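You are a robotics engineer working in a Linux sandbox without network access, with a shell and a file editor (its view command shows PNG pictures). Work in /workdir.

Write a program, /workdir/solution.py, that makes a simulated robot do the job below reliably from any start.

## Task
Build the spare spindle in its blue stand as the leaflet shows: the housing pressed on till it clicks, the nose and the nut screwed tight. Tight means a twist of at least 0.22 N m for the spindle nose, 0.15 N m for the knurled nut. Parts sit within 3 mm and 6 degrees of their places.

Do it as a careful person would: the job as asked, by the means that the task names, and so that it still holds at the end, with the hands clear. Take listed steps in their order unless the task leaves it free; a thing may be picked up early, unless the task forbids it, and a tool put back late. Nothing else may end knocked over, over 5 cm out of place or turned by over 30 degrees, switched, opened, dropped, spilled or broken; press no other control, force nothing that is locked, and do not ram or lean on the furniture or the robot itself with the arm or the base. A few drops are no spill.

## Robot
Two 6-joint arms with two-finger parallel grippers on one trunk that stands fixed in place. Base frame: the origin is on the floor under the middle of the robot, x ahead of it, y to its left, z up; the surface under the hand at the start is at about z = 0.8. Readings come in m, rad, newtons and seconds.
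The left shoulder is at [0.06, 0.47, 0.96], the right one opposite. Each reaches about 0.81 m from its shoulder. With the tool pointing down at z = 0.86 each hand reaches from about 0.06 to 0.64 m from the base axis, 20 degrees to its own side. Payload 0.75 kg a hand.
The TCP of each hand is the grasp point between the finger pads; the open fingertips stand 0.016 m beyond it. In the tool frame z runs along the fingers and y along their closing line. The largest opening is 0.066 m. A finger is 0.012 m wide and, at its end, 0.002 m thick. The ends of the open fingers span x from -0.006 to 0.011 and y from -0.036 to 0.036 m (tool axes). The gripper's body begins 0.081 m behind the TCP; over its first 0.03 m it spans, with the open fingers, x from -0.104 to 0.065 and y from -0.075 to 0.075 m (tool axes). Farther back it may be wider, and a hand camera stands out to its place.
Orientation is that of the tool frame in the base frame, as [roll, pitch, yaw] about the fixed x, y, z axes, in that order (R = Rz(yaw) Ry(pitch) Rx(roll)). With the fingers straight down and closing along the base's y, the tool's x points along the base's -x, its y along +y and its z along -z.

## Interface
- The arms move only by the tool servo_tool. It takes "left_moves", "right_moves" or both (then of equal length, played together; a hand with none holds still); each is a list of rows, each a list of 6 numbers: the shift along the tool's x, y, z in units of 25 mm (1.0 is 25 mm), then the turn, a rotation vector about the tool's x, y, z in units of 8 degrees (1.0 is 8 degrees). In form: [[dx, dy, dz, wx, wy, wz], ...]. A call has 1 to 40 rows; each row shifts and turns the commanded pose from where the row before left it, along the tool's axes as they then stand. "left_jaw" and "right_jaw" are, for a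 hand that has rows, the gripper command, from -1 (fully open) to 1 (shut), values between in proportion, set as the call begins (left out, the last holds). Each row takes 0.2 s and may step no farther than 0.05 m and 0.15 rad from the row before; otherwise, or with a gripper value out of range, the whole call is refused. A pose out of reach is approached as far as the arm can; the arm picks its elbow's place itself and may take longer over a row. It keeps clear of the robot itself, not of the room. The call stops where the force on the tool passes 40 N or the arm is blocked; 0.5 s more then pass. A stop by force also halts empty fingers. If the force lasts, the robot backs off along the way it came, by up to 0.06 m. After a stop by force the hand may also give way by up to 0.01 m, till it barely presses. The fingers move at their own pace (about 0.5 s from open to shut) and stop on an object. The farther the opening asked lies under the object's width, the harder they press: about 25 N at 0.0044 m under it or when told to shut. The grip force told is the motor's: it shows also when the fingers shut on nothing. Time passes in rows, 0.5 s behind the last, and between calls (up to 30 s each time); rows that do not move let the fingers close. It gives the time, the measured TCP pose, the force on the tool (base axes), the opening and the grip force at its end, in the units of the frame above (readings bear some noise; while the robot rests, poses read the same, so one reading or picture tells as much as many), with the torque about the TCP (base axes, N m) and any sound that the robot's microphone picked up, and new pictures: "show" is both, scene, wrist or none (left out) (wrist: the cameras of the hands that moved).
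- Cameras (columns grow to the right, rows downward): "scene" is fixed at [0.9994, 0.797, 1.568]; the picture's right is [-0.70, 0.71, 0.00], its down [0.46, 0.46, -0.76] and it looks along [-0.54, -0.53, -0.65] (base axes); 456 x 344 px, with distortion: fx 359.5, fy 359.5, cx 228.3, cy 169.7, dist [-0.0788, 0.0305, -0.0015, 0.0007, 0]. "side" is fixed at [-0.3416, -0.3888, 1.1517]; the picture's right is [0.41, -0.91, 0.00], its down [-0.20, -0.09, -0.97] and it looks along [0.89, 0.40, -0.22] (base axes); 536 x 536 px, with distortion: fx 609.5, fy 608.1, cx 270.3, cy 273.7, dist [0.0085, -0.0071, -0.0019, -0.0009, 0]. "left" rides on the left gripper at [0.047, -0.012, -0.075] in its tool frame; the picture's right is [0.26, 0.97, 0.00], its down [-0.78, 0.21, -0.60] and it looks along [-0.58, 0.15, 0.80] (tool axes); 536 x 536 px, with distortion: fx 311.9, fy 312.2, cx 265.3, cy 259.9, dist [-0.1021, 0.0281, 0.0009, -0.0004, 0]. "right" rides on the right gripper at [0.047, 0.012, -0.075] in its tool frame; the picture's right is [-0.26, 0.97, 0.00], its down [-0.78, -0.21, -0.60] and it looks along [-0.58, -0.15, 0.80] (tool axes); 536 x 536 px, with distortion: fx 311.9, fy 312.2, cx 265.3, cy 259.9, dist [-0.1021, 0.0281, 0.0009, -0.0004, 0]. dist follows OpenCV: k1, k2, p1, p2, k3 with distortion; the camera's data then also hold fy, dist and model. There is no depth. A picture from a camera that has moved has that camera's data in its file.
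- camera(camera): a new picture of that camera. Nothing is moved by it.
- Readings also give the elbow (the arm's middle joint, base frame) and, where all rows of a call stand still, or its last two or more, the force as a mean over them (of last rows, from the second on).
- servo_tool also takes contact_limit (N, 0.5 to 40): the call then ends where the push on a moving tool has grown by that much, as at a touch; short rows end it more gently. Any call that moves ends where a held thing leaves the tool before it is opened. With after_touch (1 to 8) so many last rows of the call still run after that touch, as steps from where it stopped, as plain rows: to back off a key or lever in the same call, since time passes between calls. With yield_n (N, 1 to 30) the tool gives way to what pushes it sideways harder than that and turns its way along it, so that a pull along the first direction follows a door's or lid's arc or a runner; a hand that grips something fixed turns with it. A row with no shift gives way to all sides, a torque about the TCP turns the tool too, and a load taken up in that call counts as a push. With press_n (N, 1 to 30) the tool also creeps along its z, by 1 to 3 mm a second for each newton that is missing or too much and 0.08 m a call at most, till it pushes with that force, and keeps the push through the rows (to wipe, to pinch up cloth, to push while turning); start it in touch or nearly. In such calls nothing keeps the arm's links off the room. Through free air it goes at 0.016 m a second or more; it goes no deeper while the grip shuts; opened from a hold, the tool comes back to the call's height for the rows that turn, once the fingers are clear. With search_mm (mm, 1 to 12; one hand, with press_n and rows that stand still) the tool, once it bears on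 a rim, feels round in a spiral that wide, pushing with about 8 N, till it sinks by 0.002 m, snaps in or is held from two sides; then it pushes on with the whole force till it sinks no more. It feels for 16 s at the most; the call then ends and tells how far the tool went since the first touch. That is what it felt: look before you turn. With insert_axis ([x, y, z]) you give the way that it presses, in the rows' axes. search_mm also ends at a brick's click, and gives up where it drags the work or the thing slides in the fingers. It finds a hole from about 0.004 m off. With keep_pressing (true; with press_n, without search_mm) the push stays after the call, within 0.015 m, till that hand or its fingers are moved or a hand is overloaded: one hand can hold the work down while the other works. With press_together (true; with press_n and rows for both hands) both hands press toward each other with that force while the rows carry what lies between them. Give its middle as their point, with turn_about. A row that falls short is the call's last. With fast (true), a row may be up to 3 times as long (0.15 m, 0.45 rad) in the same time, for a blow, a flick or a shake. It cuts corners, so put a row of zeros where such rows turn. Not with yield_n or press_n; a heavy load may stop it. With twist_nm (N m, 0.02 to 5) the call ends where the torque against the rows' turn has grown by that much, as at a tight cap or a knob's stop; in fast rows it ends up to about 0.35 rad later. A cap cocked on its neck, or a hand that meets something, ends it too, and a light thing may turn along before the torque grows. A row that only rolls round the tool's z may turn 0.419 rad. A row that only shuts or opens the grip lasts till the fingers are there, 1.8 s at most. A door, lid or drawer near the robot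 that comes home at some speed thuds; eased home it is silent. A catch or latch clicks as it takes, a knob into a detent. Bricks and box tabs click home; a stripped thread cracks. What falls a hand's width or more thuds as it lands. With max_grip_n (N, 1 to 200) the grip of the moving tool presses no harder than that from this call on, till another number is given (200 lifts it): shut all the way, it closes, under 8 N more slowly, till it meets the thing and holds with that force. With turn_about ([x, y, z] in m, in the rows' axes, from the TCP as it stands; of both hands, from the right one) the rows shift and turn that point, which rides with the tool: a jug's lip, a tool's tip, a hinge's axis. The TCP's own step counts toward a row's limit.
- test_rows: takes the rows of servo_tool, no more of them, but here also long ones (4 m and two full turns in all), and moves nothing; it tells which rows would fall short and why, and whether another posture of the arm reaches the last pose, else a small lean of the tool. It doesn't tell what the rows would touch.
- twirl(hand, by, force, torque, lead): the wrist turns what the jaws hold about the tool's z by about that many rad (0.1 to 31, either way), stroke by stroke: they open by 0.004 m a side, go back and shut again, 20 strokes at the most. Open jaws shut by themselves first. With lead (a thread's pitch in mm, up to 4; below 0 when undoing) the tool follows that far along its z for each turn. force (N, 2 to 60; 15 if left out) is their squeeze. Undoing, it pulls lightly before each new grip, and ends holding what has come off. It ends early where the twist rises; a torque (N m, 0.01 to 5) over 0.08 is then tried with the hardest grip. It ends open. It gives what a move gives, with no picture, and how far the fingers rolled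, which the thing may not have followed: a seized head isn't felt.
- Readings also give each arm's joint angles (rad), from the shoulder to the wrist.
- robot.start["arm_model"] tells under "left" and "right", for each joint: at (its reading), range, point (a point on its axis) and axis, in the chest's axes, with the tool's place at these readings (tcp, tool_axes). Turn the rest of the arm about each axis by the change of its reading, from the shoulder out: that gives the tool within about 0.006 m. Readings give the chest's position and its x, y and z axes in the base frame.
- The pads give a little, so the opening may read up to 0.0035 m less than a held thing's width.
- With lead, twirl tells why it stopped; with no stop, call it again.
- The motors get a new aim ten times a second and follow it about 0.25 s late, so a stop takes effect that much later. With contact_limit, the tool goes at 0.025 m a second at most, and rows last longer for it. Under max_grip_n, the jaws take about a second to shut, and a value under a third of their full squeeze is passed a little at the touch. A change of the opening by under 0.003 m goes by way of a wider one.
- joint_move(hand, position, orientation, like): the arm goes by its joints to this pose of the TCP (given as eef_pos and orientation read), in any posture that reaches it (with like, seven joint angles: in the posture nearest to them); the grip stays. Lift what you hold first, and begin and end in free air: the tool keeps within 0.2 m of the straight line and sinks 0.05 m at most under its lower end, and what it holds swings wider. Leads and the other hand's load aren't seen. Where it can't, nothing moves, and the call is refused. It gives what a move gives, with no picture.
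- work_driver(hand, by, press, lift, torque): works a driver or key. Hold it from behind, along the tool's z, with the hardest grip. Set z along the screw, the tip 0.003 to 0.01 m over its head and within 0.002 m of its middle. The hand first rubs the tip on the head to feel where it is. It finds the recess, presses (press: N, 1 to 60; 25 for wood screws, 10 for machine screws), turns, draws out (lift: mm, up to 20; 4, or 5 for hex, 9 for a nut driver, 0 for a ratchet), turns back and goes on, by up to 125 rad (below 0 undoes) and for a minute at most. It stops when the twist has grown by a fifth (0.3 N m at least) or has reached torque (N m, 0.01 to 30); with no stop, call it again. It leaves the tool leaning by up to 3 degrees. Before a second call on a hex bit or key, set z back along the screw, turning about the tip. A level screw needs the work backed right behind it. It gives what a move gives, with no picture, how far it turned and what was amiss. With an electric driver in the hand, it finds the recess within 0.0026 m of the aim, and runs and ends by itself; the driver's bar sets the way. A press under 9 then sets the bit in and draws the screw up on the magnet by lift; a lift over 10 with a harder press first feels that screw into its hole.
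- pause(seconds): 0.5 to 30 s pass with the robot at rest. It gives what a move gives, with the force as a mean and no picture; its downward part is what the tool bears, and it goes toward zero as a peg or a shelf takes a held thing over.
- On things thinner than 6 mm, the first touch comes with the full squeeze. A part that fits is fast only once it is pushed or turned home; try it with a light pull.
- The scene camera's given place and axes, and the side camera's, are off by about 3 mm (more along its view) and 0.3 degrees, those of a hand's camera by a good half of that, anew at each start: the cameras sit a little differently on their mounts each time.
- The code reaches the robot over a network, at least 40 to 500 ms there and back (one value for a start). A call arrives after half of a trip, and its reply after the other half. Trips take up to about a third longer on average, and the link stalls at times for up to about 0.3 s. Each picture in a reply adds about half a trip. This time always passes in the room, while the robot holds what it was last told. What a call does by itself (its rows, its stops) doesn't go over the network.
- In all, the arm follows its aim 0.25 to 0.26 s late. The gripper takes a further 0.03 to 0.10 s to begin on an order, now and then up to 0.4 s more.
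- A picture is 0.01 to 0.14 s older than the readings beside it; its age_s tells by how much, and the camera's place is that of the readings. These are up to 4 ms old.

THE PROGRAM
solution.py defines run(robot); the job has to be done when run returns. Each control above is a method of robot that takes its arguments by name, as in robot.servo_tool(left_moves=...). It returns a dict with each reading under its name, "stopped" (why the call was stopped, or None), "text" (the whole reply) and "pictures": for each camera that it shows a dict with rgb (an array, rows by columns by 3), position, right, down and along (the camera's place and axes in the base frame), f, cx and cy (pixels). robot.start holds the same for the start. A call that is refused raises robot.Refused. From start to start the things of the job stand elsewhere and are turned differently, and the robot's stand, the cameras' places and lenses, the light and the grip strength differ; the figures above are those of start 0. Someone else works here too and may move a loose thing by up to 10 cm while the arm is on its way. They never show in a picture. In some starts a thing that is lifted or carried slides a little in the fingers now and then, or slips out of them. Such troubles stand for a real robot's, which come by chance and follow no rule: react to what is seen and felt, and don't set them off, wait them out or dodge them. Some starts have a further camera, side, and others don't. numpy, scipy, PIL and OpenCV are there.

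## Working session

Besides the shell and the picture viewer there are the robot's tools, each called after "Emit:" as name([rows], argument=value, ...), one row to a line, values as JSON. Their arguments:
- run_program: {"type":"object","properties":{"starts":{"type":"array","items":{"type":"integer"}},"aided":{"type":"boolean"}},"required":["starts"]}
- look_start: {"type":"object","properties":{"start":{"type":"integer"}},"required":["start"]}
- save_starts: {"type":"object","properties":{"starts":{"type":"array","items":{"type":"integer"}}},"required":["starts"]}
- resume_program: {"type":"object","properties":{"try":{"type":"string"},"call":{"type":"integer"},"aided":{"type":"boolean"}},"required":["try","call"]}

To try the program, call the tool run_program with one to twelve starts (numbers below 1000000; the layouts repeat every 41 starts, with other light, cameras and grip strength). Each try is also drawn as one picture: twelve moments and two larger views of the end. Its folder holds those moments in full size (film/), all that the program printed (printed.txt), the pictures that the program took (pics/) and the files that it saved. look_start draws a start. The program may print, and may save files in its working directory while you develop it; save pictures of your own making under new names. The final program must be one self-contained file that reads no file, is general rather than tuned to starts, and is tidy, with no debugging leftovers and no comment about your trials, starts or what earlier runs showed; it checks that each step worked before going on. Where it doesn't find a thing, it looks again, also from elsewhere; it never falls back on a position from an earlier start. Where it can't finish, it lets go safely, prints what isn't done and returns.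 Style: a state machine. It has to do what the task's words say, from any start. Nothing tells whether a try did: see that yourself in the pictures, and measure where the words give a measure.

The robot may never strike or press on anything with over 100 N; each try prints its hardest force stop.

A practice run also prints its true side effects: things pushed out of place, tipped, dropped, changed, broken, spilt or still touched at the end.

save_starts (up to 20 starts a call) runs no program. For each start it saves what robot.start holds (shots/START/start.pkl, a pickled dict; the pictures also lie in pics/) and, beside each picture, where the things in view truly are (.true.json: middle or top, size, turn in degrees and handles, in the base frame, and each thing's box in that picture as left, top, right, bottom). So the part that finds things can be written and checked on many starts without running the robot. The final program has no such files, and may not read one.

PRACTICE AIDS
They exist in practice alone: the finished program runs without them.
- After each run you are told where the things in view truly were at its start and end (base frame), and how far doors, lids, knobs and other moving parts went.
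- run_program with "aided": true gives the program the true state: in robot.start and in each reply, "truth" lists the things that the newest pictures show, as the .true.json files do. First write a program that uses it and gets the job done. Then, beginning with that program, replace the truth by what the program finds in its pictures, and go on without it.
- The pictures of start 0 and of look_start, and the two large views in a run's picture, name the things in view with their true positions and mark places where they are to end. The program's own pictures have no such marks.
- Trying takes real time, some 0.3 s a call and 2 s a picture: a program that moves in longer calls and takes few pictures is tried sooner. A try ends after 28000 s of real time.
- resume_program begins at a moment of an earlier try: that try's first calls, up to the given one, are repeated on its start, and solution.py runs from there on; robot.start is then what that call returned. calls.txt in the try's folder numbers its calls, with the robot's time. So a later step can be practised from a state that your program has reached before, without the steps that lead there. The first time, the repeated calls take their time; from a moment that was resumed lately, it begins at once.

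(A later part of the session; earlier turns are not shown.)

```bash
cd /workdir; cat src/60_cell.py; cat src/30_kit.py
```

```text
# ---------------------------------------------------------------- the robot at the bench

AGREED = 0.33        # share of the known edges that a picture has to show for its camera's pose to count
STILL = [0.0] * 6    # a row that does not move


class Trouble(Exception):
    """A step did not work."""


class Cell:
    """Both arms and what is known of the things around them."""

    def __init__(self, robot):
        self.robot = robot
        self.arms = [Arm(side, robot.start) for side in ("left", "right")]
        self.fixtures = fixtures()
        self.parts = {name: Part(name) for name in PROFILES}
        self.furniture = furniture()
        self.dice = np.random.default_rng(0)
        self.latched, self.lost_at = False, None

    def other(self, arm):
        return self.arms[arm is self.arms[0]]

    def known_parts(self):
        return [part for part in self.parts.values() if part.pose is not None]

    def spindle(self):
        return [part for part in self.parts.values() if part.seated]

    def line_up(self):
        """Puts the seated parts on one axis, through the mean of the places at which the upper ones were seen."""
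        middle = np.mean([part.place[:2] for part in self.spindle()[3:]], axis=0)
        for part in self.spindle():
            part.pose = frame(None, np.append(middle, part.level))

    # calls

    def take(self, reply):
        """Takes in a reply. The housing's catch is heard to snap when it takes, and to pop when it lets go."""
        for sound in re.findall("snap|pop", str(reply.get("heard"))):
            self.latched = sound == "snap"
        for arm in self.arms:
            arm.read(reply)
            if arm.held:
                arm.held.pose = arm.tool @ arm.in_hand
        return reply

    def servo(self, rows, **options):
        """Plays rows for one or both arms, with the jaws as last wished."""
        length = max(len(r) for r in rows.values())
        rows = {arm: r + [STILL] * (length - len(r)) for arm, r in rows.items()}
        jaws = {f"{arm.side}_jaw": float(np.clip(1 - 2 * arm.jaw / FULL_OPENING, -1, 1)) for arm in rows}
        for first in range(0, length, 40):
            moves = {f"{arm.side}_moves": r[first:first + 40] for arm, r in rows.items()}
            reply = self.take(self.robot.servo_tool(**moves, **jaws, **options))
            if "out of reach" in reply["text"]:
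                reply = {**reply, "stopped": "a pose was out of reach"}
            if reply["stopped"]:
                for arm in rows:
                    arm.reset_aim()
                break
        for arm in self.arms:
            if arm.held and arm.opening < arm.held.width - min(6 * MM, 0.6 * arm.held.width):
                part, arm.held = arm.held, None
                self.lost_at, part.pose = part.middle, None
                raise Trouble(f"the {part.name} slipped out of the {arm.side} hand")
        return reply

    def follow(self, paths, pace=0.8, push=(0, 0, 0, 0, 0, 0), free=True, **options):
        """Moves arms along paths of joints. `push` is the force and torque that the tool should bring to bear."""
        rows = {arm: arm.rows(path, pace, (np.reshape(push, (2, 3)) @ arm.base[:3, :3]).ravel())
                for arm, path in paths.items()}
        before = {arm: ([arm.q] + list(path))[-2] for arm, path in paths.items()}
        reply = self.servo(rows, **options, **({"fast": True} if pace > 1 else {}))
        if free and not reply["stopped"]:
            for arm, path in paths.items():
                arm.learn_band(np.median([before[arm], path[-1], arm.q], axis=0) - before[arm])
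        return reply

    def line(self, arm, goal, step=10 * MM):
        """Joints along the straight line from the tool's pose to the goal."""
        start = arm.tool
        twist = twist_between(start, goal)
        count = 1 + int(max(np.linalg.norm(twist[:3]) / step, np.linalg.norm(twist[3:]) / 0.2))
        path = [arm.q]
        for share in np.arange(1, count + 1) / count:
            path.append(arm.joints_for(moved(start, twist * share) @ inverse(arm.unexplained), path[-1]))
        return path[1:]

    def slide(self, arm, goal, **options):
        return self.follow({arm: self.line(arm, goal)}, **options)

    def nudge(self, arm, point, to, turn=(0, 0, 0), free=True, **options):
        """Moves a point of the tool to a place nearby."""
        before, aim = arm.q, arm.nudged(point, to - apply(arm.tool, point), turn)
        reply = self.servo({arm: arm.rows_to(aim, 5 * MM)}, **options)
        if free and not reply["stopped"]:
            arm.learn_band(arm.q - before)
        return reply

    def press(self, arm, force, **options):
        """Makes the fingertips push down with that force, beyond the joints' friction."""
        (low, high), lead = arm.band(arm.q), -force * arm.jacobian(arm.q, PINCH)[2] / STIFFNESS
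        lead += (low + high + np.clip(lead / 2e-3, -1, 1) * (high - low)) / 2
        return self.servo({arm: arm.rows_to(arm.forward(arm.q + lead))}, **options)

    def relax(self, arm, **options):
        """Sets the command to the middle of the dead bands, where the arm neither presses nor creeps."""
        return self.press(arm, 0, **options)

    def come_down(self, arm, tool):
        """Travels to a pose by way of a point above it, so that the joints arrive turning as on the way down."""
        goal, cloud = arm.joints_for(tool), self.cloud(arm)
        if goal is None:
            raise Trouble(f"the {arm.side} arm cannot reach so far")
        points = [goal - share * np.array([0, 0.06, 0.03, 0, -0.09, 0]) for share in (1, 0.7, 0.4)]
        self.travel(arm, max(points, key=lambda q: min(self.clearance(arm, q, cloud), 3 * MM)))
        self.drive(arm, [goal], pace=0.3)

    def set_jaw(self, arm, opening, rows=3, **options):
        arm.jaw = opening
        return self.servo({arm: [STILL] * rows}, **options)

    # looking

    def pictures(self, *arms):
        return self.servo({arm: [STILL] for arm in arms}, show="wrist")["pictures"]

    def views(self, *arms):
        pictures = self.pictures(*arms)
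        return {arm: arm.view(pictures[arm.side]) for arm in arms}

    def hiders(self, arm):
        other = self.other(arm)
        return [BOARD] + self.fixtures[3:] + self.known_parts() + hand_hulls(other.tool, other.opening)

    def measure(self, views, things=(), widths=(3, 2, 1.3, 0.9, 0.7)):
        """Fits the cameras to the fixtures, and those of the things that are in doubt to the pictures."""
        support = fit(list(views.values()), self.fixtures + list(things), [self.hiders(arm) for arm in views], widths)
        for arm, view in views.items():
            counts, shares = np.array([value for (seen, _), value in support.items() if seen is view]).T
            view.agreement = counts @ shares / (counts.sum() + 10)
            if view.agreement > AGREED:
                arm.learn(view)
        for arm in self.arms:
            if arm.held in things:
                arm.in_hand = inverse(arm.tool) @ arm.held.pose
        note("measure", views, things, support)
        return support

    def calibrate(self, views, things=()):
        """Like `measure`, for cameras that may be some degrees off."""
        for arm, view in views.items():
            unsure = np.sqrt(np.diag(view.doubt)[3:].max())
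            if unsure > 0.4 * DEG:
                span = min(9 * DEG, 3 * unsure)
                turn_onto_edges(view, self.fixtures + list(things), arm.tool[:3, 3], span, span / 8)
        return self.measure(views, things, (7, 5, 4, 3, 2, 1.3, 0.9, 0.7))

    # keeping clear

    def cloud(self, arm, leaving_out=(), other_at=None):
        """Points (x, y, z, radius) of all that the arm has to keep clear of, the other arm as it is or at a posture."""
        other = self.other(arm)
        things = [t for t in self.fixtures[3:] + self.known_parts() if t is not arm.held and t not in leaving_out]
        points = np.vstack([apply(thing.pose, thing.shape.cloud) for thing in things])
        return np.vstack([np.column_stack([points, np.zeros(len(points))]),
                          other.cloud(other.q if other_at is None else other_at, other.opening)])

    def clearance(self, arm, q, cloud, opening=None, carrying=True):
        """How far the hand, the forearm and what is held keep from the cloud, the board and the table."""
        tool = arm.tool_at(q)
        near = cloud[np.linalg.norm(cloud[:, :3] - apply(tool, UP * -0.08), axis=1) - cloud[:, 3] < 0.2]
        gaps = [0.05]
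        for hull in hand_hulls(tool, opening or max(arm.opening, arm.jaw)):
            margin = 0 if hull.name == "finger" else 3 * MM
            gaps.append(height_over_bench(apply(hull.pose, hull.shape.corners)) - margin)
            if len(near):
                gaps.append((hull.shape.distance(apply(inverse(hull.pose), near[:, :3])) - near[:, 3]).min() - margin)
        if carrying and arm.held:
            shape, pose = arm.held.shape, tool @ arm.in_hand
            gaps.append(height_over_bench(apply(pose, shape.cloud)))
            if len(near):
                local = apply(inverse(pose), near[:, :3]) - shape.middle
                gap = np.maximum(np.hypot(local[:, 0], local[:, 1]) - shape.radius, abs(local[:, 2]) - shape.middle[2])
                gaps.append((gap - near[:, 3]).min())
        high = cloud[cloud[:, 2] + cloud[:, 3] > 0.05]
        spheres = arm.spheres(q)
        forearm = spheres[:6]
        gaps += [(hull.distance(spheres[:, :3]) - spheres[:, 3]).min() for hull in self.furniture]
        gaps.append((np.linalg.norm(high[:, None, :3] - forearm[:, :3], axis=2) - high[:, 3:] - forearm[:, 3]).min())
        return min(gaps)

    def route(self, arm, goal, margin, rounds):
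        """The shortest clear path of joints to the goal, through a growing net of postures; None if there is none."""
        cloud, ends = self.cloud(arm), np.array([arm.q, goal])
        gaps, heights = np.array([(self.clearance(arm, q, cloud), arm.tool_at(q)[2, 3]) for q in ends]).T
        lengths = np.array([0.55, 0.55, 0.45, 0.15, 0.2, 0.08])

        def clear(q):
            away = np.linalg.norm((q - ends) * lengths, axis=1)
            return (arm.tool_at(q)[2, 3] > min(0.11, *(heights - 5 * MM + 0.2 * away))
                    and self.clearance(arm, q, cloud) > min(margin, *(gaps - MM + margin * away / 0.1)))

        def passable(a, b):
            count = int(np.abs(b - a) @ lengths / 0.02) + 1
            return all(clear(a + (b - a) * k / count) for k in sorted(range(1, count), key=lambda k: -(k & -k)))

        nodes, verdicts = [*ends, arm.parked], {}
        fresh = [end + by * np.array([0, -1, 0.15, 0, 0.85 * np.cos(end[3]), 0])
                 for end in ends for by in (0.12, 0.3, 0.6)]
        fresh += [np.array([waist, -0.5, 1.6, *end[3:]])
                  for end in ends if abs(end[3]) > 1 for waist in (end[0], arm.parked[0])]
        fresh += [arm.nearest(pose, end, 0.05) for end in ends for by in (0.04, 0.1)
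                  for pose in (backed_off(arm.forward(end), by), shifted(arm.forward(end), UP * by))]
        for _ in range(rounds):
            nodes += [q for q in np.clip(fresh, LOWEST, HIGHEST) if clear(q)]
            while True:
                costs = cdist(nodes * lengths, nodes * lengths) + 0.05
                for pair, verdict in verdicts.items():
                    costs[pair] = costs[pair] * verdict
                (distances, before), way = dijkstra(costs, indices=0, return_predecessors=True), [1]
                while way[0] > 0:
                    way.insert(0, before[way[0]])
                if way[0] < 0:
                    break
                for a, b in zip(way, way[1:]):
                    if (a, b) not in verdicts:
                        verdicts[a, b] = verdicts[b, a] = passable(nodes[a], nodes[b])
                    if not verdicts[a, b]:
                        break
                else:
                    return [nodes[k] for k in way[1:]]
            shut_in = np.array(nodes)[min(np.isfinite(distances), np.isinf(distances), key=sum)]
            fresh = [self.dice.choice(shut_in) + self.dice.normal(0, step / lengths)
                     for step in (0.015, 0.03, 0.06) * 7]
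        return None

    def way_to(self, arm, goal):
        """A path with as wide a margin as there is room for; None if there is none."""
        return (self.route(arm, goal, 18 * MM, 3) or self.route(arm, goal, 11 * MM, 5)
                or self.route(arm, goal, 5 * MM, 12))

    def drive(self, arm, path, pace=0.8):
        reply = self.follow({arm: [q for corner in path[:-1] for q in (corner, corner)] + path[-1:]}, pace)
        if reply["stopped"]:
            raise Trouble(f"the {arm.side} arm was stopped: {reply['stopped']}")

    def travel(self, arm, goal):
        path = None if goal is None else self.way_to(arm, goal)
        if not path:
            raise Trouble(f"the {arm.side} arm has no clear way")
        self.drive(arm, path)

    def park(self, arm):
        if np.abs(arm.q - arm.parked).max() > 0.1:
            self.travel(arm, arm.parked)

    def fold(self):
        """Parks both arms before anything is known: each hand is drawn in to its shoulder before the waist turns."""
        tucked = [-1.0, 2.55, 0, 1.15, 0]
        reply = self.follow({arm: [np.array([waist, *tucked]) for waist in np.repeat([arm.q[0], arm.parked[0]], 2)]
                             + [arm.parked] for arm in self.arms})
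        if reply["stopped"]:
            raise Trouble(f"the arms were stopped: {reply['stopped']}")


def height_over_bench(points):
    outside = np.maximum(abs(points[:, 0] - 5 * MM) - 130 * MM, abs(points[:, 1]) - 280 * MM)
    return np.minimum(np.maximum(points[:, 2], outside), points[:, 2] - TABLE).min()


def leaning(point, heading, lean, pose=None):
    """The tool with its fingertips on a point of a pose's frame, leaning from that frame's axis, the camera low."""
    turn = about_z(heading) @ about_y(np.pi - lean)
    tool = frame(turn, point - turn @ PINCH)
    return tool if pose is None else pose @ tool
# ---------------------------------------------------------------- the kit

MAT_LEVEL = 0.81    # over the floor, roughly
TABLE, TABLE_EDGE = -10 * MM, -168 * MM
MAT_COLOUR = np.array([0.88, 1.0, 1.14])
STAND_TOP = 33 * MM
BOARD = Thing("board", box((-125, 135), (-280, 280), (-10, -2)), frame())

# The parts in the order of the leaflet, each with its profile of (radius, height) in mm.
PROFILES = {
    "rear cover": [(5.1, 0), (25, 0), (26, 0.9), (26, 19), (21.8, 19), (21.8, 24.8), (20.6, 26), (14.2, 26),
                   (13.2, 24.9), (13.2, 20), (5.1, 20)],
    "small bearing": [(5.3, 0), (7.2, 0), (10.9, 0), (12.7, 0), (12.7, 12), (10.9, 12), (7.2, 12), (5.3, 12)],
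    "rotor": [(0, 0), (4.8, 0), (4.8, 28), (7.7, 28), (7.7, 33), (14.5, 33), (14.5, 39.3), (14.5, 71.4), (14.5, 77.7),
              (12.3, 80), (9.9, 80), (9.9, 88), (7.2, 88), (7.2, 146.3), (7.2, 154.8), (5.3, 156), (5.3, 140),
              (0, 140)],
    "motor housing": [(22, 0), (26.1, 0), (26.1, 10.2), (26.1, 26.2), (26.1, 65), (23.8, 65), (23.8, 73.8), (23, 75),
                      (20.3, 75), (20.3, 60), (16, 60), (16, 10), (22, 10)],
    "cooling fan": [(8, 0), (19, 0), (19, 10), (17.4, 10), (10.6, 10), (8.3, 10)],
    "large bearing": [(8, 0), (9.7, 0), (14, 0), (15.7, 0), (15.7, 13), (14, 13), (9.7, 13), (8, 13)],
    "spindle nose": [(24.5, 0), (27.6, 0), (27.6, 18.9), (20.1, 36), (8, 36), (8, 32), (24.5, 14)],
    "dust ring": [(7.7, 0), (14.1, 0), (14.1, 9), (8.5, 9), (7.7, 7.9)],
    "brass collet": [(3.2, 0), (3.9, 0), (5.2, 9.7), (5.9, 9.7), (5.9, 18), (3.9, 18), (3.2, 17)],
    "long trimming burr": [(0, 0), (2.3, 0), (2.8, 0.8), (2.8, 28.5), (4, 28.5), (4, 31.4), (3.4, 31.4), (3.4, 50),
                           (0, 50)],
    "knurled nut": [(7.7, 0), (12.6, 0), (12.6, 18), (10.3, 22.6), (4.5, 22.6), (4.5, 18.5), (7.7, 18.5)],
}

# name: height of the grip on the part, height of its foot when it first meets its seat, and when it is home
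PLACES = {
    "rear cover": (13, 33, 25),
    "small bearing": (9.5, 51, 45),
    "rotor": (66, 57, 29),
    "motor housing": (50, 185, 45),
    "cooling fan": (6, 185, 117),
    "large bearing": (8, 185, 127),
    "spindle nose": (11, 185, 110),
    "dust ring": (5.5, 185, 146),
    "brass collet": (15, 185, 175),
    "long trimming burr": (41, 193, 175),
    "knurled nut": (11, 225, 174),
}

# name: colour, the faces of the profile that have it (all, if none are named), and the height at which it shows best
PAINTS = {
    "rear cover": ("dark", (), 14),
    "small bearing": ("red", (1, 5), 12),
    "rotor": ("dark", (6,), 10),
    "motor housing": ("blue", (2,), 14),
    "cooling fan": ("yellow", (), 7),
    "large bearing": ("blue", (1, 5), 13),
    "spindle nose": ("dark", (), 17),
    "dust ring": ("red", (), 6),
    "brass collet": ("yellow", (), 9),
    "long trimming burr": ("dark", (), 3),
    "knurled nut": ("dark", (), 11),
}

# The holes in the board's two blocks, in which the slender parts are kept.
HOLDERS = {"rotor": [(80, 225, 2)], "long trimming burr": [(90, -220, 0), (20, -220, 0)]}
# The part that each one goes into. All others go over the rotor.
GUIDES = {"rear cover": None, "small bearing": "rear cover", "rotor": "small bearing",
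          "long trimming burr": "brass collet"}
# Further heights of the foot at which a bore meets something that fits closely.
NARROWS = {"spindle nose": (153,), "knurled nut": (206.5, 187)}
MASSES = {"rear cover": 0.07, "rotor": 0.24, "motor housing": 0.33, "spindle nose": 0.1}
TWO_FACED = ("small bearing", "cooling fan", "large bearing", "dust ring")

# What is held against a thread, the twists that are asked and aimed at, its length as an angle, and the grip on it.
Thread = collections.namedtuple("Thread", "body asked aim length squeeze")
THREADS = {"spindle nose": Thread("motor housing", 0.22, 0.29, 1400 * DEG, 16),
           "knurled nut": Thread("rotor", 0.15, 0.24, 1520 * DEG, 200)}
THREAD_LENGTH = 4 * MM
# name: the height at which it is held, and how deep between the fingers
HOLDS = {"motor housing": (80 * MM, 8 * MM), "rotor": (165.5 * MM, 2.5 * MM)}


class Part(Thing):
    """A part of the spindle. It is `sure` once it has been seen closely, and `seated` once it is in its place."""

    def __init__(self, name):
        super().__init__(name, Lathe(PROFILES[name]))
        self.grip, self.entry, self.seat = np.array(PLACES[name]) * MM
        self.width = 2 * self.shape.radius_at(self.grip)
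        self.narrows = [self.entry, *np.array(NARROWS.get(name, ())) * MM]
        self.mass = MASSES.get(name, 0.02)
        self.colour, faces, level = PAINTS[name]
        self.painted, self.paint_level = faces or range(len(self.shape.start)), level * MM
        self.landing = self.seat + THREAD_LENGTH * (name in THREADS)
        self.holders = [frame(None, np.array(place) * MM) for place in HOLDERS.get(name, ())]
        self.sure = self.seated = False
        self.turned = 0

    @property
    def level(self):
        """The height at which its foot should stand on the spindle, as far as it has been turned."""
        thread = THREADS.get(self.name)
        return self.landing - THREAD_LENGTH * min(1, self.turned / thread.length) if thread else self.seat


def over_board(x, y, beyond):
    """Which places lie over the board, widened by that much."""
    return (abs(x - 5 * MM) < 130 * MM + beyond) & (abs(y) < 280 * MM + beyond)


def fixtures():
    """What is fixed to the board."""
    def at(x, y):
        return frame(None, (x * MM, y * MM, 0))
    return [Thing("board", Block(260, 560, -10, -0.5, 0.1), at(5, 0)),
            Thing("mat", Block(254, 554, -1, 0, 0.1), at(5, 0)),
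            Thing("label", Block(13, 130, -1, 0.2, 0.1), at(-113, 0)),
            Thing("stand", Stand(), at(0, 0)),
            Thing("rotor block", Block(47, 47, 0, 30, 4.6), at(80, 225)),
            Thing("burr block", Block(103.5, 35, 0, 12, 4.7), at(55, -220))]


def furniture():
    """Room to keep out of around the board: shelf, leaflet, clamp, machine, the robot's own plinth and the like."""
    shelf = [(x, y, z) for x in (-120, 215) for y, z in ((-365, 365), (-365, 325), (-520, 225), (-520, 400))]
    easel = [(x, y, z) for y in (300, 770) for x, z in ((-110, -10), (10, 265), (40, 265), (130, -10))]
    return [Hull(shelf), Hull(easel), box((-175, 700), (-700, -490), (-10, 600)),
            box((170, 400), (-105, -70), (85, 135)), box((270, 400), (-125, -50), (-10, 135)),
            box((320, 650), (-300, 200), (-10, 280)), box((245, 345), (180, 600), (-10, 100)),
            box((-900, -180), (-900, 900), (-100, 25))]
```

```bash
cd /workdir; ls runs/058_start228/film; ls runs/058_start228/pics | head -12; for f in runs/058_start228/pics/000_right.json runs/058_start228/pics/000_left.json; do cat $f; echo; done; cat src/50_arm.py
```

```text
00_0s.png
01_43s.png
02_98s.png
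03_149s.png
04_210s.png
05_303s.png
06_421s.png
07_596s.png
08_834s.png
09_982s.png
10_1152s.png
11_1342s.png
000_left.json
000_left.png
000_right.json
000_right.png
000_scene.json
000_scene.png
000_side.json
000_side.png
005_left.json
005_left.png
008_left.json
008_left.png
{"position": [0.3265, -0.3622, 1.2061], "right": [0.253, 0.9674, -0.0051], "down": [0.7819, -0.2013, 0.59], "along": [0.5697, -0.1532, -0.8074], "f": 311.9, "cx": 265.3, "cy": 259.9, "fy": 312.2, "dist": [-0.1021, 0.0281, 0.0009, -0.0004, 0], "model": "radial", "age_s": 0.028}
{"position": [0.2441, -0.0098, 1.1074], "right": [-0.2539, 0.9672, 0.013], "down": [0.7805, 0.197, 0.5932], "along": [0.5712, 0.1608, -0.8049], "f": 311.9, "cx": 265.3, "cy": 259.9, "fy": 312.2, "dist": [-0.1021, 0.0281, 0.0009, -0.0004, 0], "model": "radial", "age_s": 0.031}
# ---------------------------------------------------------------- arms

UPPER_ARM, FOREARM, HAND, BEND = 0.30594, 0.3, 0.1997, 0.1974
LOWEST = np.array([-3.0, -1.75, 0.1, -2.9, 0.2, -2.9])
HIGHEST = np.array([3.0, 1.17, 3.0, 2.9, 2.1, 2.9])
SLACK = np.array([2.5, 8.0, 7.0, 2.0, 4.0, 1.5]) * 1e-3    # half of each joint's dead band, rad
SAG = np.array([0.0, -8.0, -7.5, 0.0, -2.0, 0.0]) * 1e-3   # command less reading in the middle of that band
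WELL_BENT = 0.66                                            # straighter than this, the elbow follows short moves badly
STIFFNESS = np.array([43.0, 265.0, 227.0, 10.4, 37.0, 10.4])  # N m per rad
OWN_MOMENTS = np.array([0.605, 0.35, 0.08])                 # on the shoulder, of each link when level, kg m
FULL_OPENING = 0.066
PINCH = np.array([4.0, 0, 15.0]) * MM                       # where the fingertips bear on a part

# One finger, in the tool frame less half the opening: its tip and its root, and the edges that its camera sees well.
FINGER = [[(x, y, 15.9) for x in (-1.6, 8.4) for y in (0, 1.6)] + [(x, y, -37) for x in (-20, 19) for y in (5, 24.5)],
          [(x, y, z) for y in (5.5, 27) for x, z in
           ((19, -37), (26, -44), (28, -51), (25, -58), (19, -81), (-21, -81), (-25.5, -52), (-20, -37))]]
FINGER_EDGES = np.array([[(-3.02, 0.22, 11.45), (-23.67, 5.90, -46.53)], [(-0.96, -0.17, 15.64), (7.31, 0.08, 16.36)],
                         [(0.81, 2.00, -5.16), (-15.66, 6.43, -52.02)], [(2.49, 1.92, -4.32), (9.50, 5.25, -39.49)],
                         [(9.28, 2.34, 11.82), (14.92, 14.76, -16.41)]]) * MM
FINGER_HULLS = [(side, Hull(np.array(corners) * (1, side, 1))) for corners in FINGER for side in (-1, 1)]
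PALM_HULLS = [box((-104, -20), (-24, 24), (-130, -81)), box((-34, 30), (-75, 75), (-112, -81)),
              box((25, 65), (-35, 35), (-112, -70)), box((-45, 45), (-45, 45), (-235, -112))]


def hand_hulls(tool, opening):
    return ([Thing("finger", hull, shifted(tool, tool[:3, 1] * side * opening / 2)) for side, hull in FINGER_HULLS]
            + [Thing("palm", hull, tool) for hull in PALM_HULLS])


def outreach(q):
    """The sines of the angles at which the upper arm, the forearm and the hand stand from the vertical."""
    return np.sin([q[1] + BEND, q[1] + q[2], q[1] + q[2] + q[4] * np.cos(q[3])])


class FingerEdges:
    """The edges of both open fingers, as a shape."""
    middle = np.zeros(3)

    def __init__(self, opening):
        t = np.linspace(0, 1, 25)[:, None, None]
        start, end = FINGER_EDGES[:, 0], FINGER_EDGES[:, 1]
        points = (start + t * (end - start)).reshape(-1, 3) + (0, opening / 2, 0)
        tangents = np.tile(unit(end - start), (len(t), 1))
        self.points, self.tangents = (np.vstack([v, v * (1, -1, 1)]) for v in (points, tangents))

    def edges(self, eye, step):
        return self.points, self.tangents, 0 * self.points

    def hides(self, points, eye):
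        return np.zeros(len(points), bool)


class Arm:
    """One arm: its readings, its command, and a Kalman filter on how the true pose differs from the read one.

    The filter's states are offsets of the six joints, sag of three of them, a shift and a tilt of the shoulder, an
    offset of the tool, and a rest that holds only near the present posture.
    """
    REST = np.repeat([0.7 * MM, 0.15 * DEG], 3)
    PRIOR = np.concatenate([np.array([1.5, 1, 1, 3, 3, 3]) * DEG, np.full(3, 1 * DEG), np.array([20, 20, 10]) * MM,
                            np.full(2, 0.3 * DEG), np.repeat([1 * MM, 0.2 * DEG], 3), REST])

    def __init__(self, side, reply):
        self.side, self.sign = side, 1 if side == "left" else -1
        self.shoulder = np.array([0.06, 0.47 * self.sign, 0.96])
        self.base = frame()
        self.forget()
        self.read(reply)
        self.slack = SLACK
        self.reset_aim()
        self.jaw = FULL_OPENING
        self.held = self.in_hand = None
        self.mount = None
        self.parked = np.array([-1.15 * self.sign, -0.8, 2.25, 0, 1.1, 0])

    def forget(self):
        self.errors, self.doubt = np.zeros(len(self.PRIOR)), np.diag(self.PRIOR ** 2)
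        self.seen_at, self.calibrated = None, False

    # kinematics as the motors tell it, in the robot's frame

    def links(self, q):
        """The tool's pose, and each joint's axis with a point on it."""
        waist = about_z(q[0])
        fore = waist @ about_y(q[1] + q[2])
        rolled = fore @ about_z(q[3])
        tool = rolled @ about_y(q[4]) @ about_z(q[5])
        elbow = self.shoulder + UPPER_ARM * (waist @ about_y(q[1] + BEND))[:, 2]
        wrist = elbow + FOREARM * fore[:, 2]
        axes = np.array([UP, waist[:, 1], waist[:, 1], fore[:, 2], rolled[:, 1], tool[:, 2]])
        return frame(tool, wrist + HAND * tool[:, 2]), axes, np.array([self.shoulder] * 2 + [elbow] + [wrist] * 3)

    def forward(self, q):
        return self.links(q)[0]

    def jacobian(self, q, point=np.zeros(3)):
        """Twist of a point of the tool for each joint's turn."""
        tool, axes, pivots = self.links(q)
        return np.hstack([cross(axes, apply(tool, point) - pivots), axes]).T

    def backward(self, tool):
        """Joints for a pose, with the elbow up and the wrist bent forward; None if it is out of reach."""
        x, y, z = wrist = tool[:3, 3] - HAND * tool[:3, 2] - self.shoulder
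        bend = (wrist @ wrist - UPPER_ARM ** 2 - FOREARM ** 2) / (2 * UPPER_ARM * FOREARM)
        if abs(bend) > 1:
            return None
        waist, elbow = np.arctan2(y, x), np.arccos(bend)
        lift = np.arctan2(np.hypot(x, y), z) - np.arctan2(FOREARM * np.sin(elbow), UPPER_ARM + FOREARM * bend)
        hand = (about_z(waist) @ about_y(lift + elbow)).T @ tool[:3, :3]
        return np.array([waist, lift - BEND, elbow + BEND, np.arctan2(hand[1, 2], hand[0, 2]),
                         np.arccos(np.clip(hand[2, 2], -1, 1)), np.arctan2(hand[2, 1], -hand[2, 0])])

    def nearest(self, tool, q, damping=0.003):
        """Joints for a pose, found by small steps from q."""
        for _ in range(6):
            jacobian, miss = self.jacobian(q), twist_between(self.forward(q), tool)
            q = q + np.linalg.solve(jacobian.T @ jacobian + damping ** 2 * np.eye(6), jacobian.T @ miss)
        return q

    def read(self, reply):
        """Takes in the readings. The joints are refined from the tool's pose, which is told more finely."""
        def value(name):
            return np.array(reply[f"{self.side}_{name}"], float)
        joints = value("joint angles")[[0, 1, 3, 4, 5, 6]] * np.array([-self.sign, 1, 1, -self.sign, 1, -self.sign])
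        pose = frame(Rotation.from_euler("xyz", value("orientation")).as_matrix(), value("eef_pos"))
        self.q = self.nearest(pose, joints, 0.02)
        self.unexplained = inverse(self.forward(self.q)) @ pose
        self.opening = float(value("gripper_width"))
        self.force = value("force")

    # the true pose, in the board's frame

    def tool_at(self, q, errors=None):
        """The tool's true pose at these readings."""
        e = self.errors if errors is None else errors
        upper, fore, hand = outreach(q)
        sag = np.array([0, e[6] * (0.55 * upper + 0.35 * fore + 0.1 * hand), e[7] * (0.78 * fore + 0.22 * hand),
                        0, e[8] * hand, 0])
        tool = turned_about(self.forward(q + e[:6] + sag), self.shoulder, rotation([e[12], e[13], 0]))
        return moved(self.base @ shifted(tool, e[9:12]) @ moved(frame(), e[14:20]), e[20:])

    @property
    def tool(self):
        return self.tool_at(self.q) @ self.unexplained

    def joints_for(self, tool, near=None):
        """The readings at which the tool truly has that pose; None if it is out of reach."""
        q = self.backward(inverse(self.base) @ tool) if near is None else near
        for _ in range(3 if near is None else 4):
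            if q is None:
                return None
            wanted = self.forward(q) @ inverse(self.tool_at(q)) @ tool
            q = self.backward(wanted) if near is None else self.nearest(wanted, q)
        return q

    def heading(self, point):
        """The bearing of a point from the shoulder."""
        x, y, _ = point - apply(self.base, self.shoulder)
        return np.arctan2(y, x)

    def distance(self, points):
        return np.linalg.norm((points - apply(self.base, self.shoulder))[..., :2], axis=-1)

    def toil(self, q, mass):
        """How hard it is to lead a mass finely there: far out, the elbow is coarse and the shoulder can barely lift."""
        if self.strain(q) == np.inf:
            return np.inf
        load = outreach(q) @ (OWN_MOMENTS + mass * np.array([UPPER_ARM, FOREARM, HAND]))
        return (max(1.05 - q[2], 0) / 0.2) ** 2 + (max(load - 0.94, 0) / 0.1) ** 2

    def strain(self, q):
        """How awkward a posture is; infinite if the arm cannot take it."""
        if q is None or (q < LOWEST).any() or (q > HIGHEST).any() or q[2] < 0.52:
            return np.inf
        return (min((q[3] / 0.9) ** 2, 1 + abs(q[3]) / 2) + (q[5] / 2.5) ** 2 + (max(0.85 - q[2], 0) / 0.3) ** 2
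                + (max(0.42 - q[4], 0) / 0.12) ** 2)

    def spheres(self, q):
        """Spheres (x, y, z, radius) around the forearm, the upper arm and the hand."""
        q = q + self.errors[:6]
        tool, _, pivots = self.links(q)
        forearm = pivots[2] + np.linspace(0, 1, 6)[:, None] * (pivots[3] - pivots[2])
        upper_arm = self.shoulder + np.outer([0.2, 0.25, 0.3], (about_z(q[0]) @ about_y(q[1]))[:, 2])
        hand = np.array([(0, 0, -150, 50), (0, 45, -100, 40), (0, -45, -100, 40), (35, 0, -95, 38), (-68, 0, -100, 42)]
                        + [(0, side * (self.opening / MM / 2 + y), z, r) for side in (-1, 1)
                           for y, z, r in ((15, -50, 30), (10, -18, 20), (3, 6, 12))]) * MM
        points = apply(self.base, np.vstack([forearm, upper_arm, apply(tool, hand[:, :3])]) + self.errors[9:12])
        return np.column_stack([points, np.concatenate([np.full(6, 0.045), np.full(3, 0.04), hand[:, 3]])])

    def cloud(self, q, opening, at_fingers=4 * MM):
        """Points (x, y, z, radius) of the forearm and the hand."""
        rows = [self.spheres(q)[:6]]
        for hull in hand_hulls(self.tool_at(q), opening):
            radius = at_fingers if hull.name == "finger" else 4 * MM
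            rows.append(np.insert(apply(hull.pose, hull.shape.wires), 3, radius, axis=1))
        return np.vstack(rows)

    def camera(self):
        """The camera's pose, and its change with each state of the filter."""
        if self.seen_at is not None:
            keep = np.exp(-np.abs(self.q - self.seen_at).sum() / 1.0 - 0.02)
            scale = np.concatenate([np.ones(20), np.full(6, keep)])
            self.errors = self.errors * scale
            self.doubt = self.doubt * np.outer(scale, scale) + np.diag((1 - scale ** 2) * self.PRIOR ** 2)
        self.seen_at = self.q
        mount = self.unexplained @ self.mount
        pose = self.tool_at(self.q) @ mount
        slopes = [twist_between(pose, self.tool_at(self.q, self.errors + step) @ mount) / 1e-6
                  for step in np.eye(len(self.errors)) * 1e-6]
        return pose, np.array(slopes).T

    def view(self, picture):
        """A view from this arm's camera, with its own fingers masked."""
        pose, slopes = self.camera()
        view = View(picture, pose, slopes @ self.doubt @ slopes.T)
        for hull in hand_hulls(self.tool, self.opening)[:4]:
            corners = hull.shape.corners
            t = np.linspace(0, 1, 7)[:, None, None, None]
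            points = apply(hull.pose, (corners[:, None] * t + corners * (1 - t)).reshape(-1, 3))
            points = points[(points - view.eye) @ view.pose[:3, 2] > 8 * MM]
            cv2.fillConvexPoly(view.mask, cv2.convexHull(np.round(view.project(points)).astype(np.int32)), 1)
        view.mask = cv2.dilate(view.mask, cv2.getStructuringElement(cv2.MORPH_ELLIPSE, (9, 9)))
        view.slopes = slopes
        return view

    def learn(self, view):
        """Takes a view's fitted camera pose into the filter."""
        slopes = view.slopes
        before = slopes @ self.doubt @ slopes.T
        gain = self.doubt @ slopes.T @ np.linalg.inv(before)
        self.doubt = self.doubt - gain @ (before - view.doubt) @ gain.T
        for _ in range(3):
            pose = self.tool_at(self.q) @ self.unexplained @ self.mount
            self.errors = self.errors + gain @ twist_between(pose, view.pose)

    def find_mount(self, picture, reply):
        """Finds how the camera sits on the hand from the edges of the open fingers."""
        read = frame(Rotation.from_euler("xyz", reply[f"{self.side}_orientation"]).as_matrix(),
                     reply[f"{self.side}_eef_pos"])
        told, fingers = inverse(read) @ camera_pose(picture), Thing("fingers", FingerEdges(self.opening), frame())
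        view, trials = View(picture, told), []
        for shift in itertools.product((-2 * MM, 0, 2 * MM), (-2 * MM, 2 * MM), (-4 * MM, 0, 4 * MM)):
            view.pose, view.doubt = told @ frame(None, shift), spread(2 * MM, 0.2 * DEG)
            trials.append((fit([view], [fingers], [[]], (6, 4, 3, 2, 1.3, 0.9, 0.7))[view, fingers][1], view.pose))
        self.mount = max(trials, key=merit)[1]

    # commands

    def band(self, q):
        """Command less reading of each joint as it turns back, and forth. The shoulder's band grows with the reach."""
        reach = max(0, outreach(q) @ (0.55, 0.4, 0))
        return SAG + np.outer([-1, 1], self.slack) - np.outer([43e-3, 7e-3], [0, reach, 0, 0, 0, 0])

    def reset_aim(self):
        """At the start and after a stop the command lies about in the middle of the dead bands."""
        self.aim = self.forward(self.q + self.band(self.q).mean(0))

    def lag(self):
        return self.nearest(self.aim, self.q, 0.02) - self.q

    def learn_band(self, motion):
        """A joint that has just moved freely stands at an edge of its dead band.

        That shows how wide the band is, and where the command truly lies, which no reading tells.
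        """
        lag = self.lag()
        low, high = lag - self.band(self.q)
        back, forth = (0.9 * np.clip(sense * motion / 3e-3 - 0.7, 0, 1) for sense in (-1, 1))
        low, high = np.where(low < 0, 0.7 + back / 4, back) * low, np.where(high > 0, 0.7 + forth / 4, forth) * high
        wider = np.clip(self.slack + 0.15 * (high - low), 0.6 * SLACK, 1.75 * SLACK) - self.slack
        error = np.where(abs(low) > abs(high), low + wider, high - wider)
        self.slack, self.aim = self.slack + wider, self.forward(self.q + lag - np.clip(error, -0.05, 0.05))

    def rows(self, path, pace, push):
        """Rows along a path of joints. Each joint's command leads by its dead band, and by what makes the push.

        The pace is a share of the longest plain row. From 1 on each point of the path is one row; over 1 a fast one.
        """
        low, high = self.band(self.q)
        rows, last, within = [], self.q, np.clip((self.lag() - low) / (high - low), 0, 1)
        for goal in path:
            jacobian, (low, high) = self.jacobian(last), self.band(goal)
            within = np.clip(within + (goal - last) / 4e-3, 0, 1)
            lead = low + within * (high - low) + jacobian.T @ push / STIFFNESS
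            travel = np.abs(jacobian * (goal - last))
            length = max(np.linalg.norm(travel[:3].sum(1)) / 0.05, np.linalg.norm(travel[3:].sum(1)) / 0.17)
            count = int(length / pace) if pace < 1 else 0
            for share in np.linspace(0, 1, count + 2)[0 if count else 1:]:
                rows += self.rows_to(self.forward(last + share * (goal - last) + lead), pace=max(1, pace))
            last = goal
        return rows

    def rows_to(self, aim, step=0.047, pace=1):
        """Rows that take the command straight to a new aim."""
        twist = twist_between(self.aim, aim)
        count = 1 + int(max(np.linalg.norm(twist[:3]) / step, np.linalg.norm(twist[3:]) / 0.148) / pace)
        rows = []
        for _ in range(count):
            local = twist.reshape(2, 3) @ self.aim[:3, :3] / count
            rows.append([float(v) for v in (local / [[0.025], [8 * DEG]]).ravel()])
            self.aim = moved(self.aim, twist / count)
        return rows

    def nudged(self, point, shift, turn):
        """The command that shifts a point of the tool so far, though some joints may stay within their dead bands."""
        low, high = self.band(self.q)
        lag, jacobian = np.clip(self.lag(), low, high), self.jacobian(self.q)
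        joints = np.linalg.solve(jacobian.T @ jacobian + 1e-4 * np.eye(6), jacobian.T)
        here = apply(self.tool_at(self.q), point)
        lever = np.array([apply(self.tool_at(self.q + step), point) - here for step in np.eye(6) * 1e-6]).T / 1e-6
        command = np.concatenate([shift, turn]).reshape(2, 3) @ self.base[:3, :3]
        for _ in range(200):
            lead = lag + joints @ command.ravel()
            command[0] += 0.4 * (shift - lever @ (lead - np.clip(lead, low, high))) @ self.base[:3, :3]
        return moved(self.aim, command.ravel())

    def slant(self, q, aside):
        """A steep way down, per unit of height, along which neither the shoulder nor the elbow has to turn back."""
        _, axes, pivots = self.links(q)
        shoulder, elbow = cross(axes[1], pivots[3] - pivots[1:3])
        way = 0.5 * shoulder / -shoulder[2] + 0.5 * elbow / -elbow[2] + UP
        return self.base[:3, :3] @ (way / max(1, np.linalg.norm(way) / 0.3) - UP + aside * axes[1])


def camera_pose(picture):
    axes = np.column_stack([picture["right"], picture["down"], picture["along"]])
    return frame(Rotation.from_matrix(axes).as_matrix(), picture["position"])
```

View /workdir/runs/058_start228/film.png

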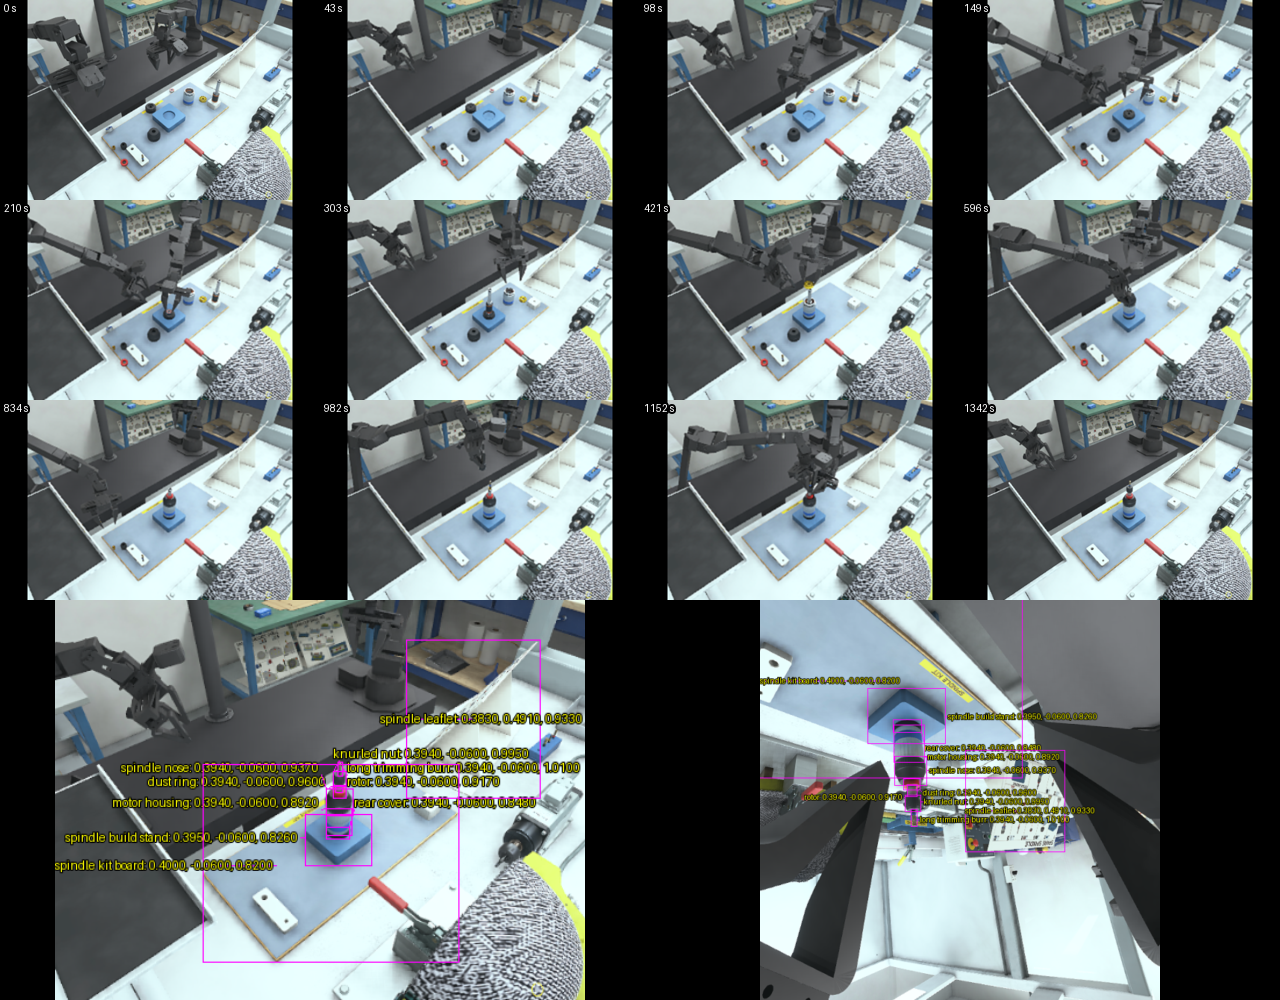

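Emit:
save_starts(starts=[228,221,23,64,105,146,187,269,310,351])

```text
shots/228: start.pkl, pics/000_scene.true.json, pics/000_right.true.json, pics/000_left.true.json, pics/000_side.true.json
shots/221: start.pkl, pics/000_scene.true.json, pics/000_right.true.json, pics/000_left.true.json, pics/000_side.true.json
shots/23: start.pkl, pics/000_scene.true.json, pics/000_right.true.json, pics/000_left.true.json, pics/000_side.true.json
shots/64: start.pkl, pics/000_scene.true.json, pics/000_right.true.json, pics/000_left.true.json, pics/000_side.true.json
shots/105: start.pkl, pics/000_scene.true.json, pics/000_right.true.json, pics/000_left.true.json, pics/000_side.true.json
shots/146: start.pkl, pics/000_scene.true.json, pics/000_right.true.json, pics/000_left.true.json, pics/000_side.true.json
shots/187: start.pkl, pics/000_scene.true.json, pics/000_right.true.json, pics/000_left.true.json, pics/000_side.true.json
shots/269: start.pkl, pics/000_scene.true.json, pics/000_right.true.json, pics/000_left.true.json, pics/000_side.true.json
shots/310: start.pkl, pics/000_scene.true.json, pics/000_right.true.json, pics/000_left.true.json, pics/000_side.true.json
shots/351: start.pkl, pics/000_scene.true.json, pics/000_right.true.json, pics/000_left.true.json, pics/000_side.true.json
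```

```bash
cd /workdir; ls shots | tr '\n' ' '; ls shots/228 shots/228/pics; cat build.py; cat dev/full.py; cat src/65_finding.py
```

```text
0 1 10 105 11 12 13 14 146 15 16 17 18 187 19 2 20 21 22 221 228 23 24 25 26 269 27 28 29 3 30 31 310 32 33 34 35 351 36 37 38 39 4 40 5 6 64 7 8 9 shots/228:
pics
start.pkl

shots/228/pics:
000_left.json
000_left.png
000_left.true.json
000_right.json
000_right.png
000_right.true.json
000_scene.json
000_scene.png
000_scene.true.json
000_side.json
000_side.png
000_side.true.json
import glob,sys,re
src='\n\n'.join(open(f).read() for f in sorted(glob.glob('/workdir/src/[0-9]*.py')))
open('/workdir/dev/spindle.py','w').write(src)
clean=re.sub(r'(?m)^ +note\(.*\n','',src.replace('def note(*words):\n    pass\n\n\n',''))
compile(clean,'x','exec'); assert 'note(' not in clean
open('/workdir/dev/clean.py','w').write(clean)
if sys.argv[1:]==['final']: open('/workdir/solution.py','w').write(clean)
if sys.argv[1:]==['dev']: open('/workdir/solution.py','w').write("import sys; sys.path.insert(0,'/workdir/dev')\nfrom full import run\n")
print(len(clean.splitlines()),'lines')
"""runs the job with notes, pictures and checkpoints"""
import sys; sys.path.insert(0,'/workdir/dev')
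from devtools import *
import glob, traceback
class Full:
    def __init__(s,robot):
        s.robot=Log(robot); s.robot.last=robot.start; s.f=open('notes.txt','w'); s.k=0; s.name=os.path.basename(os.getcwd()); s.start=int(s.name.split('start')[1].split('_')[0]); s.n0=0
        spindle.note=s.note; os.makedirs('my',exist_ok=True); os.makedirs('ck',exist_ok=True); s.t0=time.time(); s.fits=open('fits.pkl','wb'); s.job=None
    def p(s,*a): print(f'[{s.robot.n+s.n0}]',*a,file=s.f,flush=True)
    def note(s,what,*a):
        c=s.job.cell
        if what=='measure':
            views,things,support=a; s.k+=1; fr=sys._getframe(2); names=[]
            while fr and (fr.f_code.co_name!='step' or 'state' not in fr.f_locals): names.append(fr.f_code.co_name); fr=fr.f_back
            who='<'.join(n for n in names if n not in('calibrate','examine','look') and n[0]!='<')
            part=things[0] if things else None
            if things:
                shown=list(things)
                cv2.imwrite(f'my/{s.k:03d}_{names[-1]}.jpg',np.hstack([crop(v,shown,c.hiders(arm),(things[-1] if 'screw' in names else part).middle,134,2,spacing=6) for arm,v in views.items()]))
            pickle.dump(dict(n=s.robot.n,k=s.k,who=who,things=[t.name for t in things],views={a_.side:(v.pose,v.doubt,v.agreement,np.packbits(v.mask),a_.tool,a_.opening) for a_,v in views.items()},poses={t.name:t.pose for t in c.known_parts()}),s.fits); s.fits.flush()
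            sh=' '.join(f'{t.name.split()[-1]}:{n}/{w:.2f}' for (v,t),(n,w) in support.items() if n and (t in things[:2] or t.name=='stand'))
            cam=' '.join(f'{arm.side[0]}:{v.agreement:.2f},{np.linalg.norm(twist_between(v.expected,v.pose)[:3])*1e3:.1f}mm' for arm,v in views.items())
            x=''
            if part and 'screw' not in names:
                x=f'{(part.place*1e3).round(1)} tilt {(part.axis[:2]*57.3).round(1)}'
                for arm in c.arms:
                    if arm.held is part: G=arm.in_hand; x+=f' inhand {((apply(G,UP*part.grip)-PINCH)*1e3).round(1)} lean {np.degrees(np.arctan2(-G[0,2],-G[2,2])):.0f}'
                if len(things)>1: x+=f' guide {(things[1].place*1e3).round(1)} {(things[1].axis[:2]*57.3).round(1)}'
            s.p(f'#{s.k}',who,x,sh,cam)
        elif what=='state':
            j=s.job; t=s.robot.last['time_s']
            s.p('==',a[0],j.part.name if j.to_do else '',f't={t:.0f} real={time.time()-s.t0:.0f} cpu={time.process_time():.0f}')
            r=c.robot; c.robot=None; ov,vw=j.overviews,j.views; j.overviews,j.views=[],[]; j.visits[State[a[0]]]-=1
            pickle.dump((j,a[0],s.robot.n+s.n0),open(f'ck/{s.robot.n+s.n0}_{t:.1f}_{a[0]}.pkl','wb')); c.robot=r; j.overviews,j.views=ov,vw; j.visits[State[a[0]]]+=1
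        elif a and isinstance(a[0],Arm):
            arm=a[0]; s.p(what,arm.side,f'open {arm.opening*1e3:.1f}','pinch',(apply(arm.tool,PINCH)*1e3).round(1),'F',arm.force,*a[1:],*[f"{x['name'][-5:]} y{x['yaw']:.0f} z{x['foot_top_z'][0]*1e3-810:.0f}" for x in s.robot.last.get('truth') or [] if what=='turn' and x['name'] in('rotor','knurled nut','dust ring')])
        else: s.p(what,*[x.round(1) if isinstance(x,np.ndarray) and what!='screwing' else x for x in a])
def run(robot):
    d=Full(robot)
    cfg=eval(open('/workdir/dev/cfg.txt').read()) if os.path.exists('/workdir/dev/cfg.txt') else {}
    if robot.start['time_s']>0.5:
        job,name,d.n0=pickle.load(open(cfg['resume'],'rb')); job.cell.robot=d.robot; state=State[name]; job.cell.furniture=furniture(); job.__dict__.setdefault('twists',{})
        print('resumed',name,[np.abs(Arm(a.side,robot.start).q-a.q).max().round(4) for a in job.cell.arms]); job.cell.take(robot.start)
        for n,p in job.cell.parts.items(): p.__dict__.update({k:v for k,v in Part(n).__dict__.items() if k not in('pose','doubt','sure','seated')})
    else: job,state=Job(d.robot),State.WAKE
    d.job=job; spindle.print=lambda *a:(d.p('PRINT',*a),print(*a) if 'in place' not in a[0] else 0)
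    try:
        while 'at' in cfg and state is not State.DONE and job.to_do and (state.name,job.part.name)!=cfg['at']: state=job.step(state)
        if 'exp' in cfg: exec(open(cfg['exp']).read(),{**vars(spindle),'job':job,'cell':job.cell,'d':d}); state=State[cfg.get('then','DONE')]
        while state is not State.DONE:
            state=job.step(state)
            if job.to_do and (job.part.name==cfg.get('stop') or time.time()-d.t0>cfg.get('limit',6000)): break
    except Exception: traceback.print_exc(limit=-4,file=sys.stdout); d.p(traceback.format_exc())
    print('left:',len(job.to_do),'sim',round(d.robot.last['time_s']),'real',round(time.time()-d.t0),'calls',d.robot.n)
# ---------------------------------------------------------------- finding the board

def blueness(colours):
    red, blue = colours[..., 0], colours[..., 2]
    return np.clip((blue - red) / (blue + red + 40), -0.05, 0.35)


def board_pattern(x, y, stand_x, stand_y):
    """How blue the bench should look where a line of sight meets the mat's level and the stand's top."""
    on_stand = np.minimum(np.maximum(abs(x), abs(y)), np.maximum(abs(stand_x), abs(stand_y))) < 0.055
    return ((abs(x - 0.005) < 0.127) & (abs(y) < 0.277)) + 1.5 * on_stand


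def find_board(views):
    """The board's origin in the frame of the views, to a few centimetres."""
    step = 0.01
    x, y = np.meshgrid(np.arange(0.05, 0.95, step), np.arange(-0.75, 0.75, step), indexing="ij")
    points = np.stack([x, y, np.full_like(x, MAT_LEVEL)], -1)
    x, y = np.meshgrid(np.arange(-18, 19) * step, np.arange(-33, 34) * step, indexing="ij")
    pattern, score = board_pattern(x, y, x, y), 0
    for view in views:
        seen = view.shows(points).astype(float)
        blue = seen * blueness(view.colours(view.project(points)))
        n, p, pp, b, pb = (cv2.filter2D(image, -1, pattern ** power, borderType=cv2.BORDER_CONSTANT)
                           for image, power in ((seen, 0), (seen, 1), (seen, 2), (blue, 0), (blue, 1)))
        score = score + (pb - p * b / (n + 1)) / np.sqrt(pp - p * p / (n + 1) + 20)
    return points[np.unravel_index(score.argmax(), score.shape)]


def evolve(score, doubt, dice, rounds, count):
    """Draws twists, narrows the draw round by round to those that score best, and gives its last mean."""
    mean = np.zeros(6)
    for _ in range(rounds):
        twists = dice.multivariate_normal(mean, doubt, count)
        best = twists[np.argsort(score(twists))[-count // 8:]] - mean
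        mean, doubt = mean + best.mean(0), 0.75 * best.T @ best / len(best) + 0.25 * doubt
    return mean


def match_board(view, dice):
    """Moves a camera that is much in doubt to where the board's outlines fall best on the steps in blue."""
    blue, free, doubt = blueness(view.smooth), (view.mask == 0).astype(np.float32), 2 * view.doubt
    for blur in (40, 10):
        around = cv2.blur(blue * free, (3 * blur,) * 2) / (cv2.blur(free, (3 * blur,) * 2) + 1e-6)
        contrast = (np.clip(cv2.blur(blue, (4, 4)) - around, -0.05, 0.05) * free).ravel().astype(float)
        drawn = dice.choice(contrast.size, 3000, p=contrast ** 2 / (contrast @ contrast))
        rays = view.rays(np.column_stack(np.unravel_index(drawn, blue.shape)[::-1])).astype(np.float32)

        def score(twists):
            x, y, z = Rotation.from_rotvec(twists[:, 3:]).as_matrix().astype(np.float32).transpose(1, 0, 2) @ rays.T
            eye_x, eye_y, eye_z = (view.eye + twists[:, :3]).astype(np.float32).T[..., None]
            reaches = [(level - eye_z) / np.minimum(z, -1e-3) for level in (0, STAND_TOP)]
            pattern = board_pattern(*(at + reach * way for reach in reaches for at, way in ((eye_x, x), (eye_y, y))))
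            return pattern @ (np.sign(contrast[drawn]) - np.sign(contrast[drawn]).mean())

        view.pose, doubt = moved(view.pose, evolve(score, doubt, dice, 14, 200)), spread(8 * MM, 1.5 * DEG)
```

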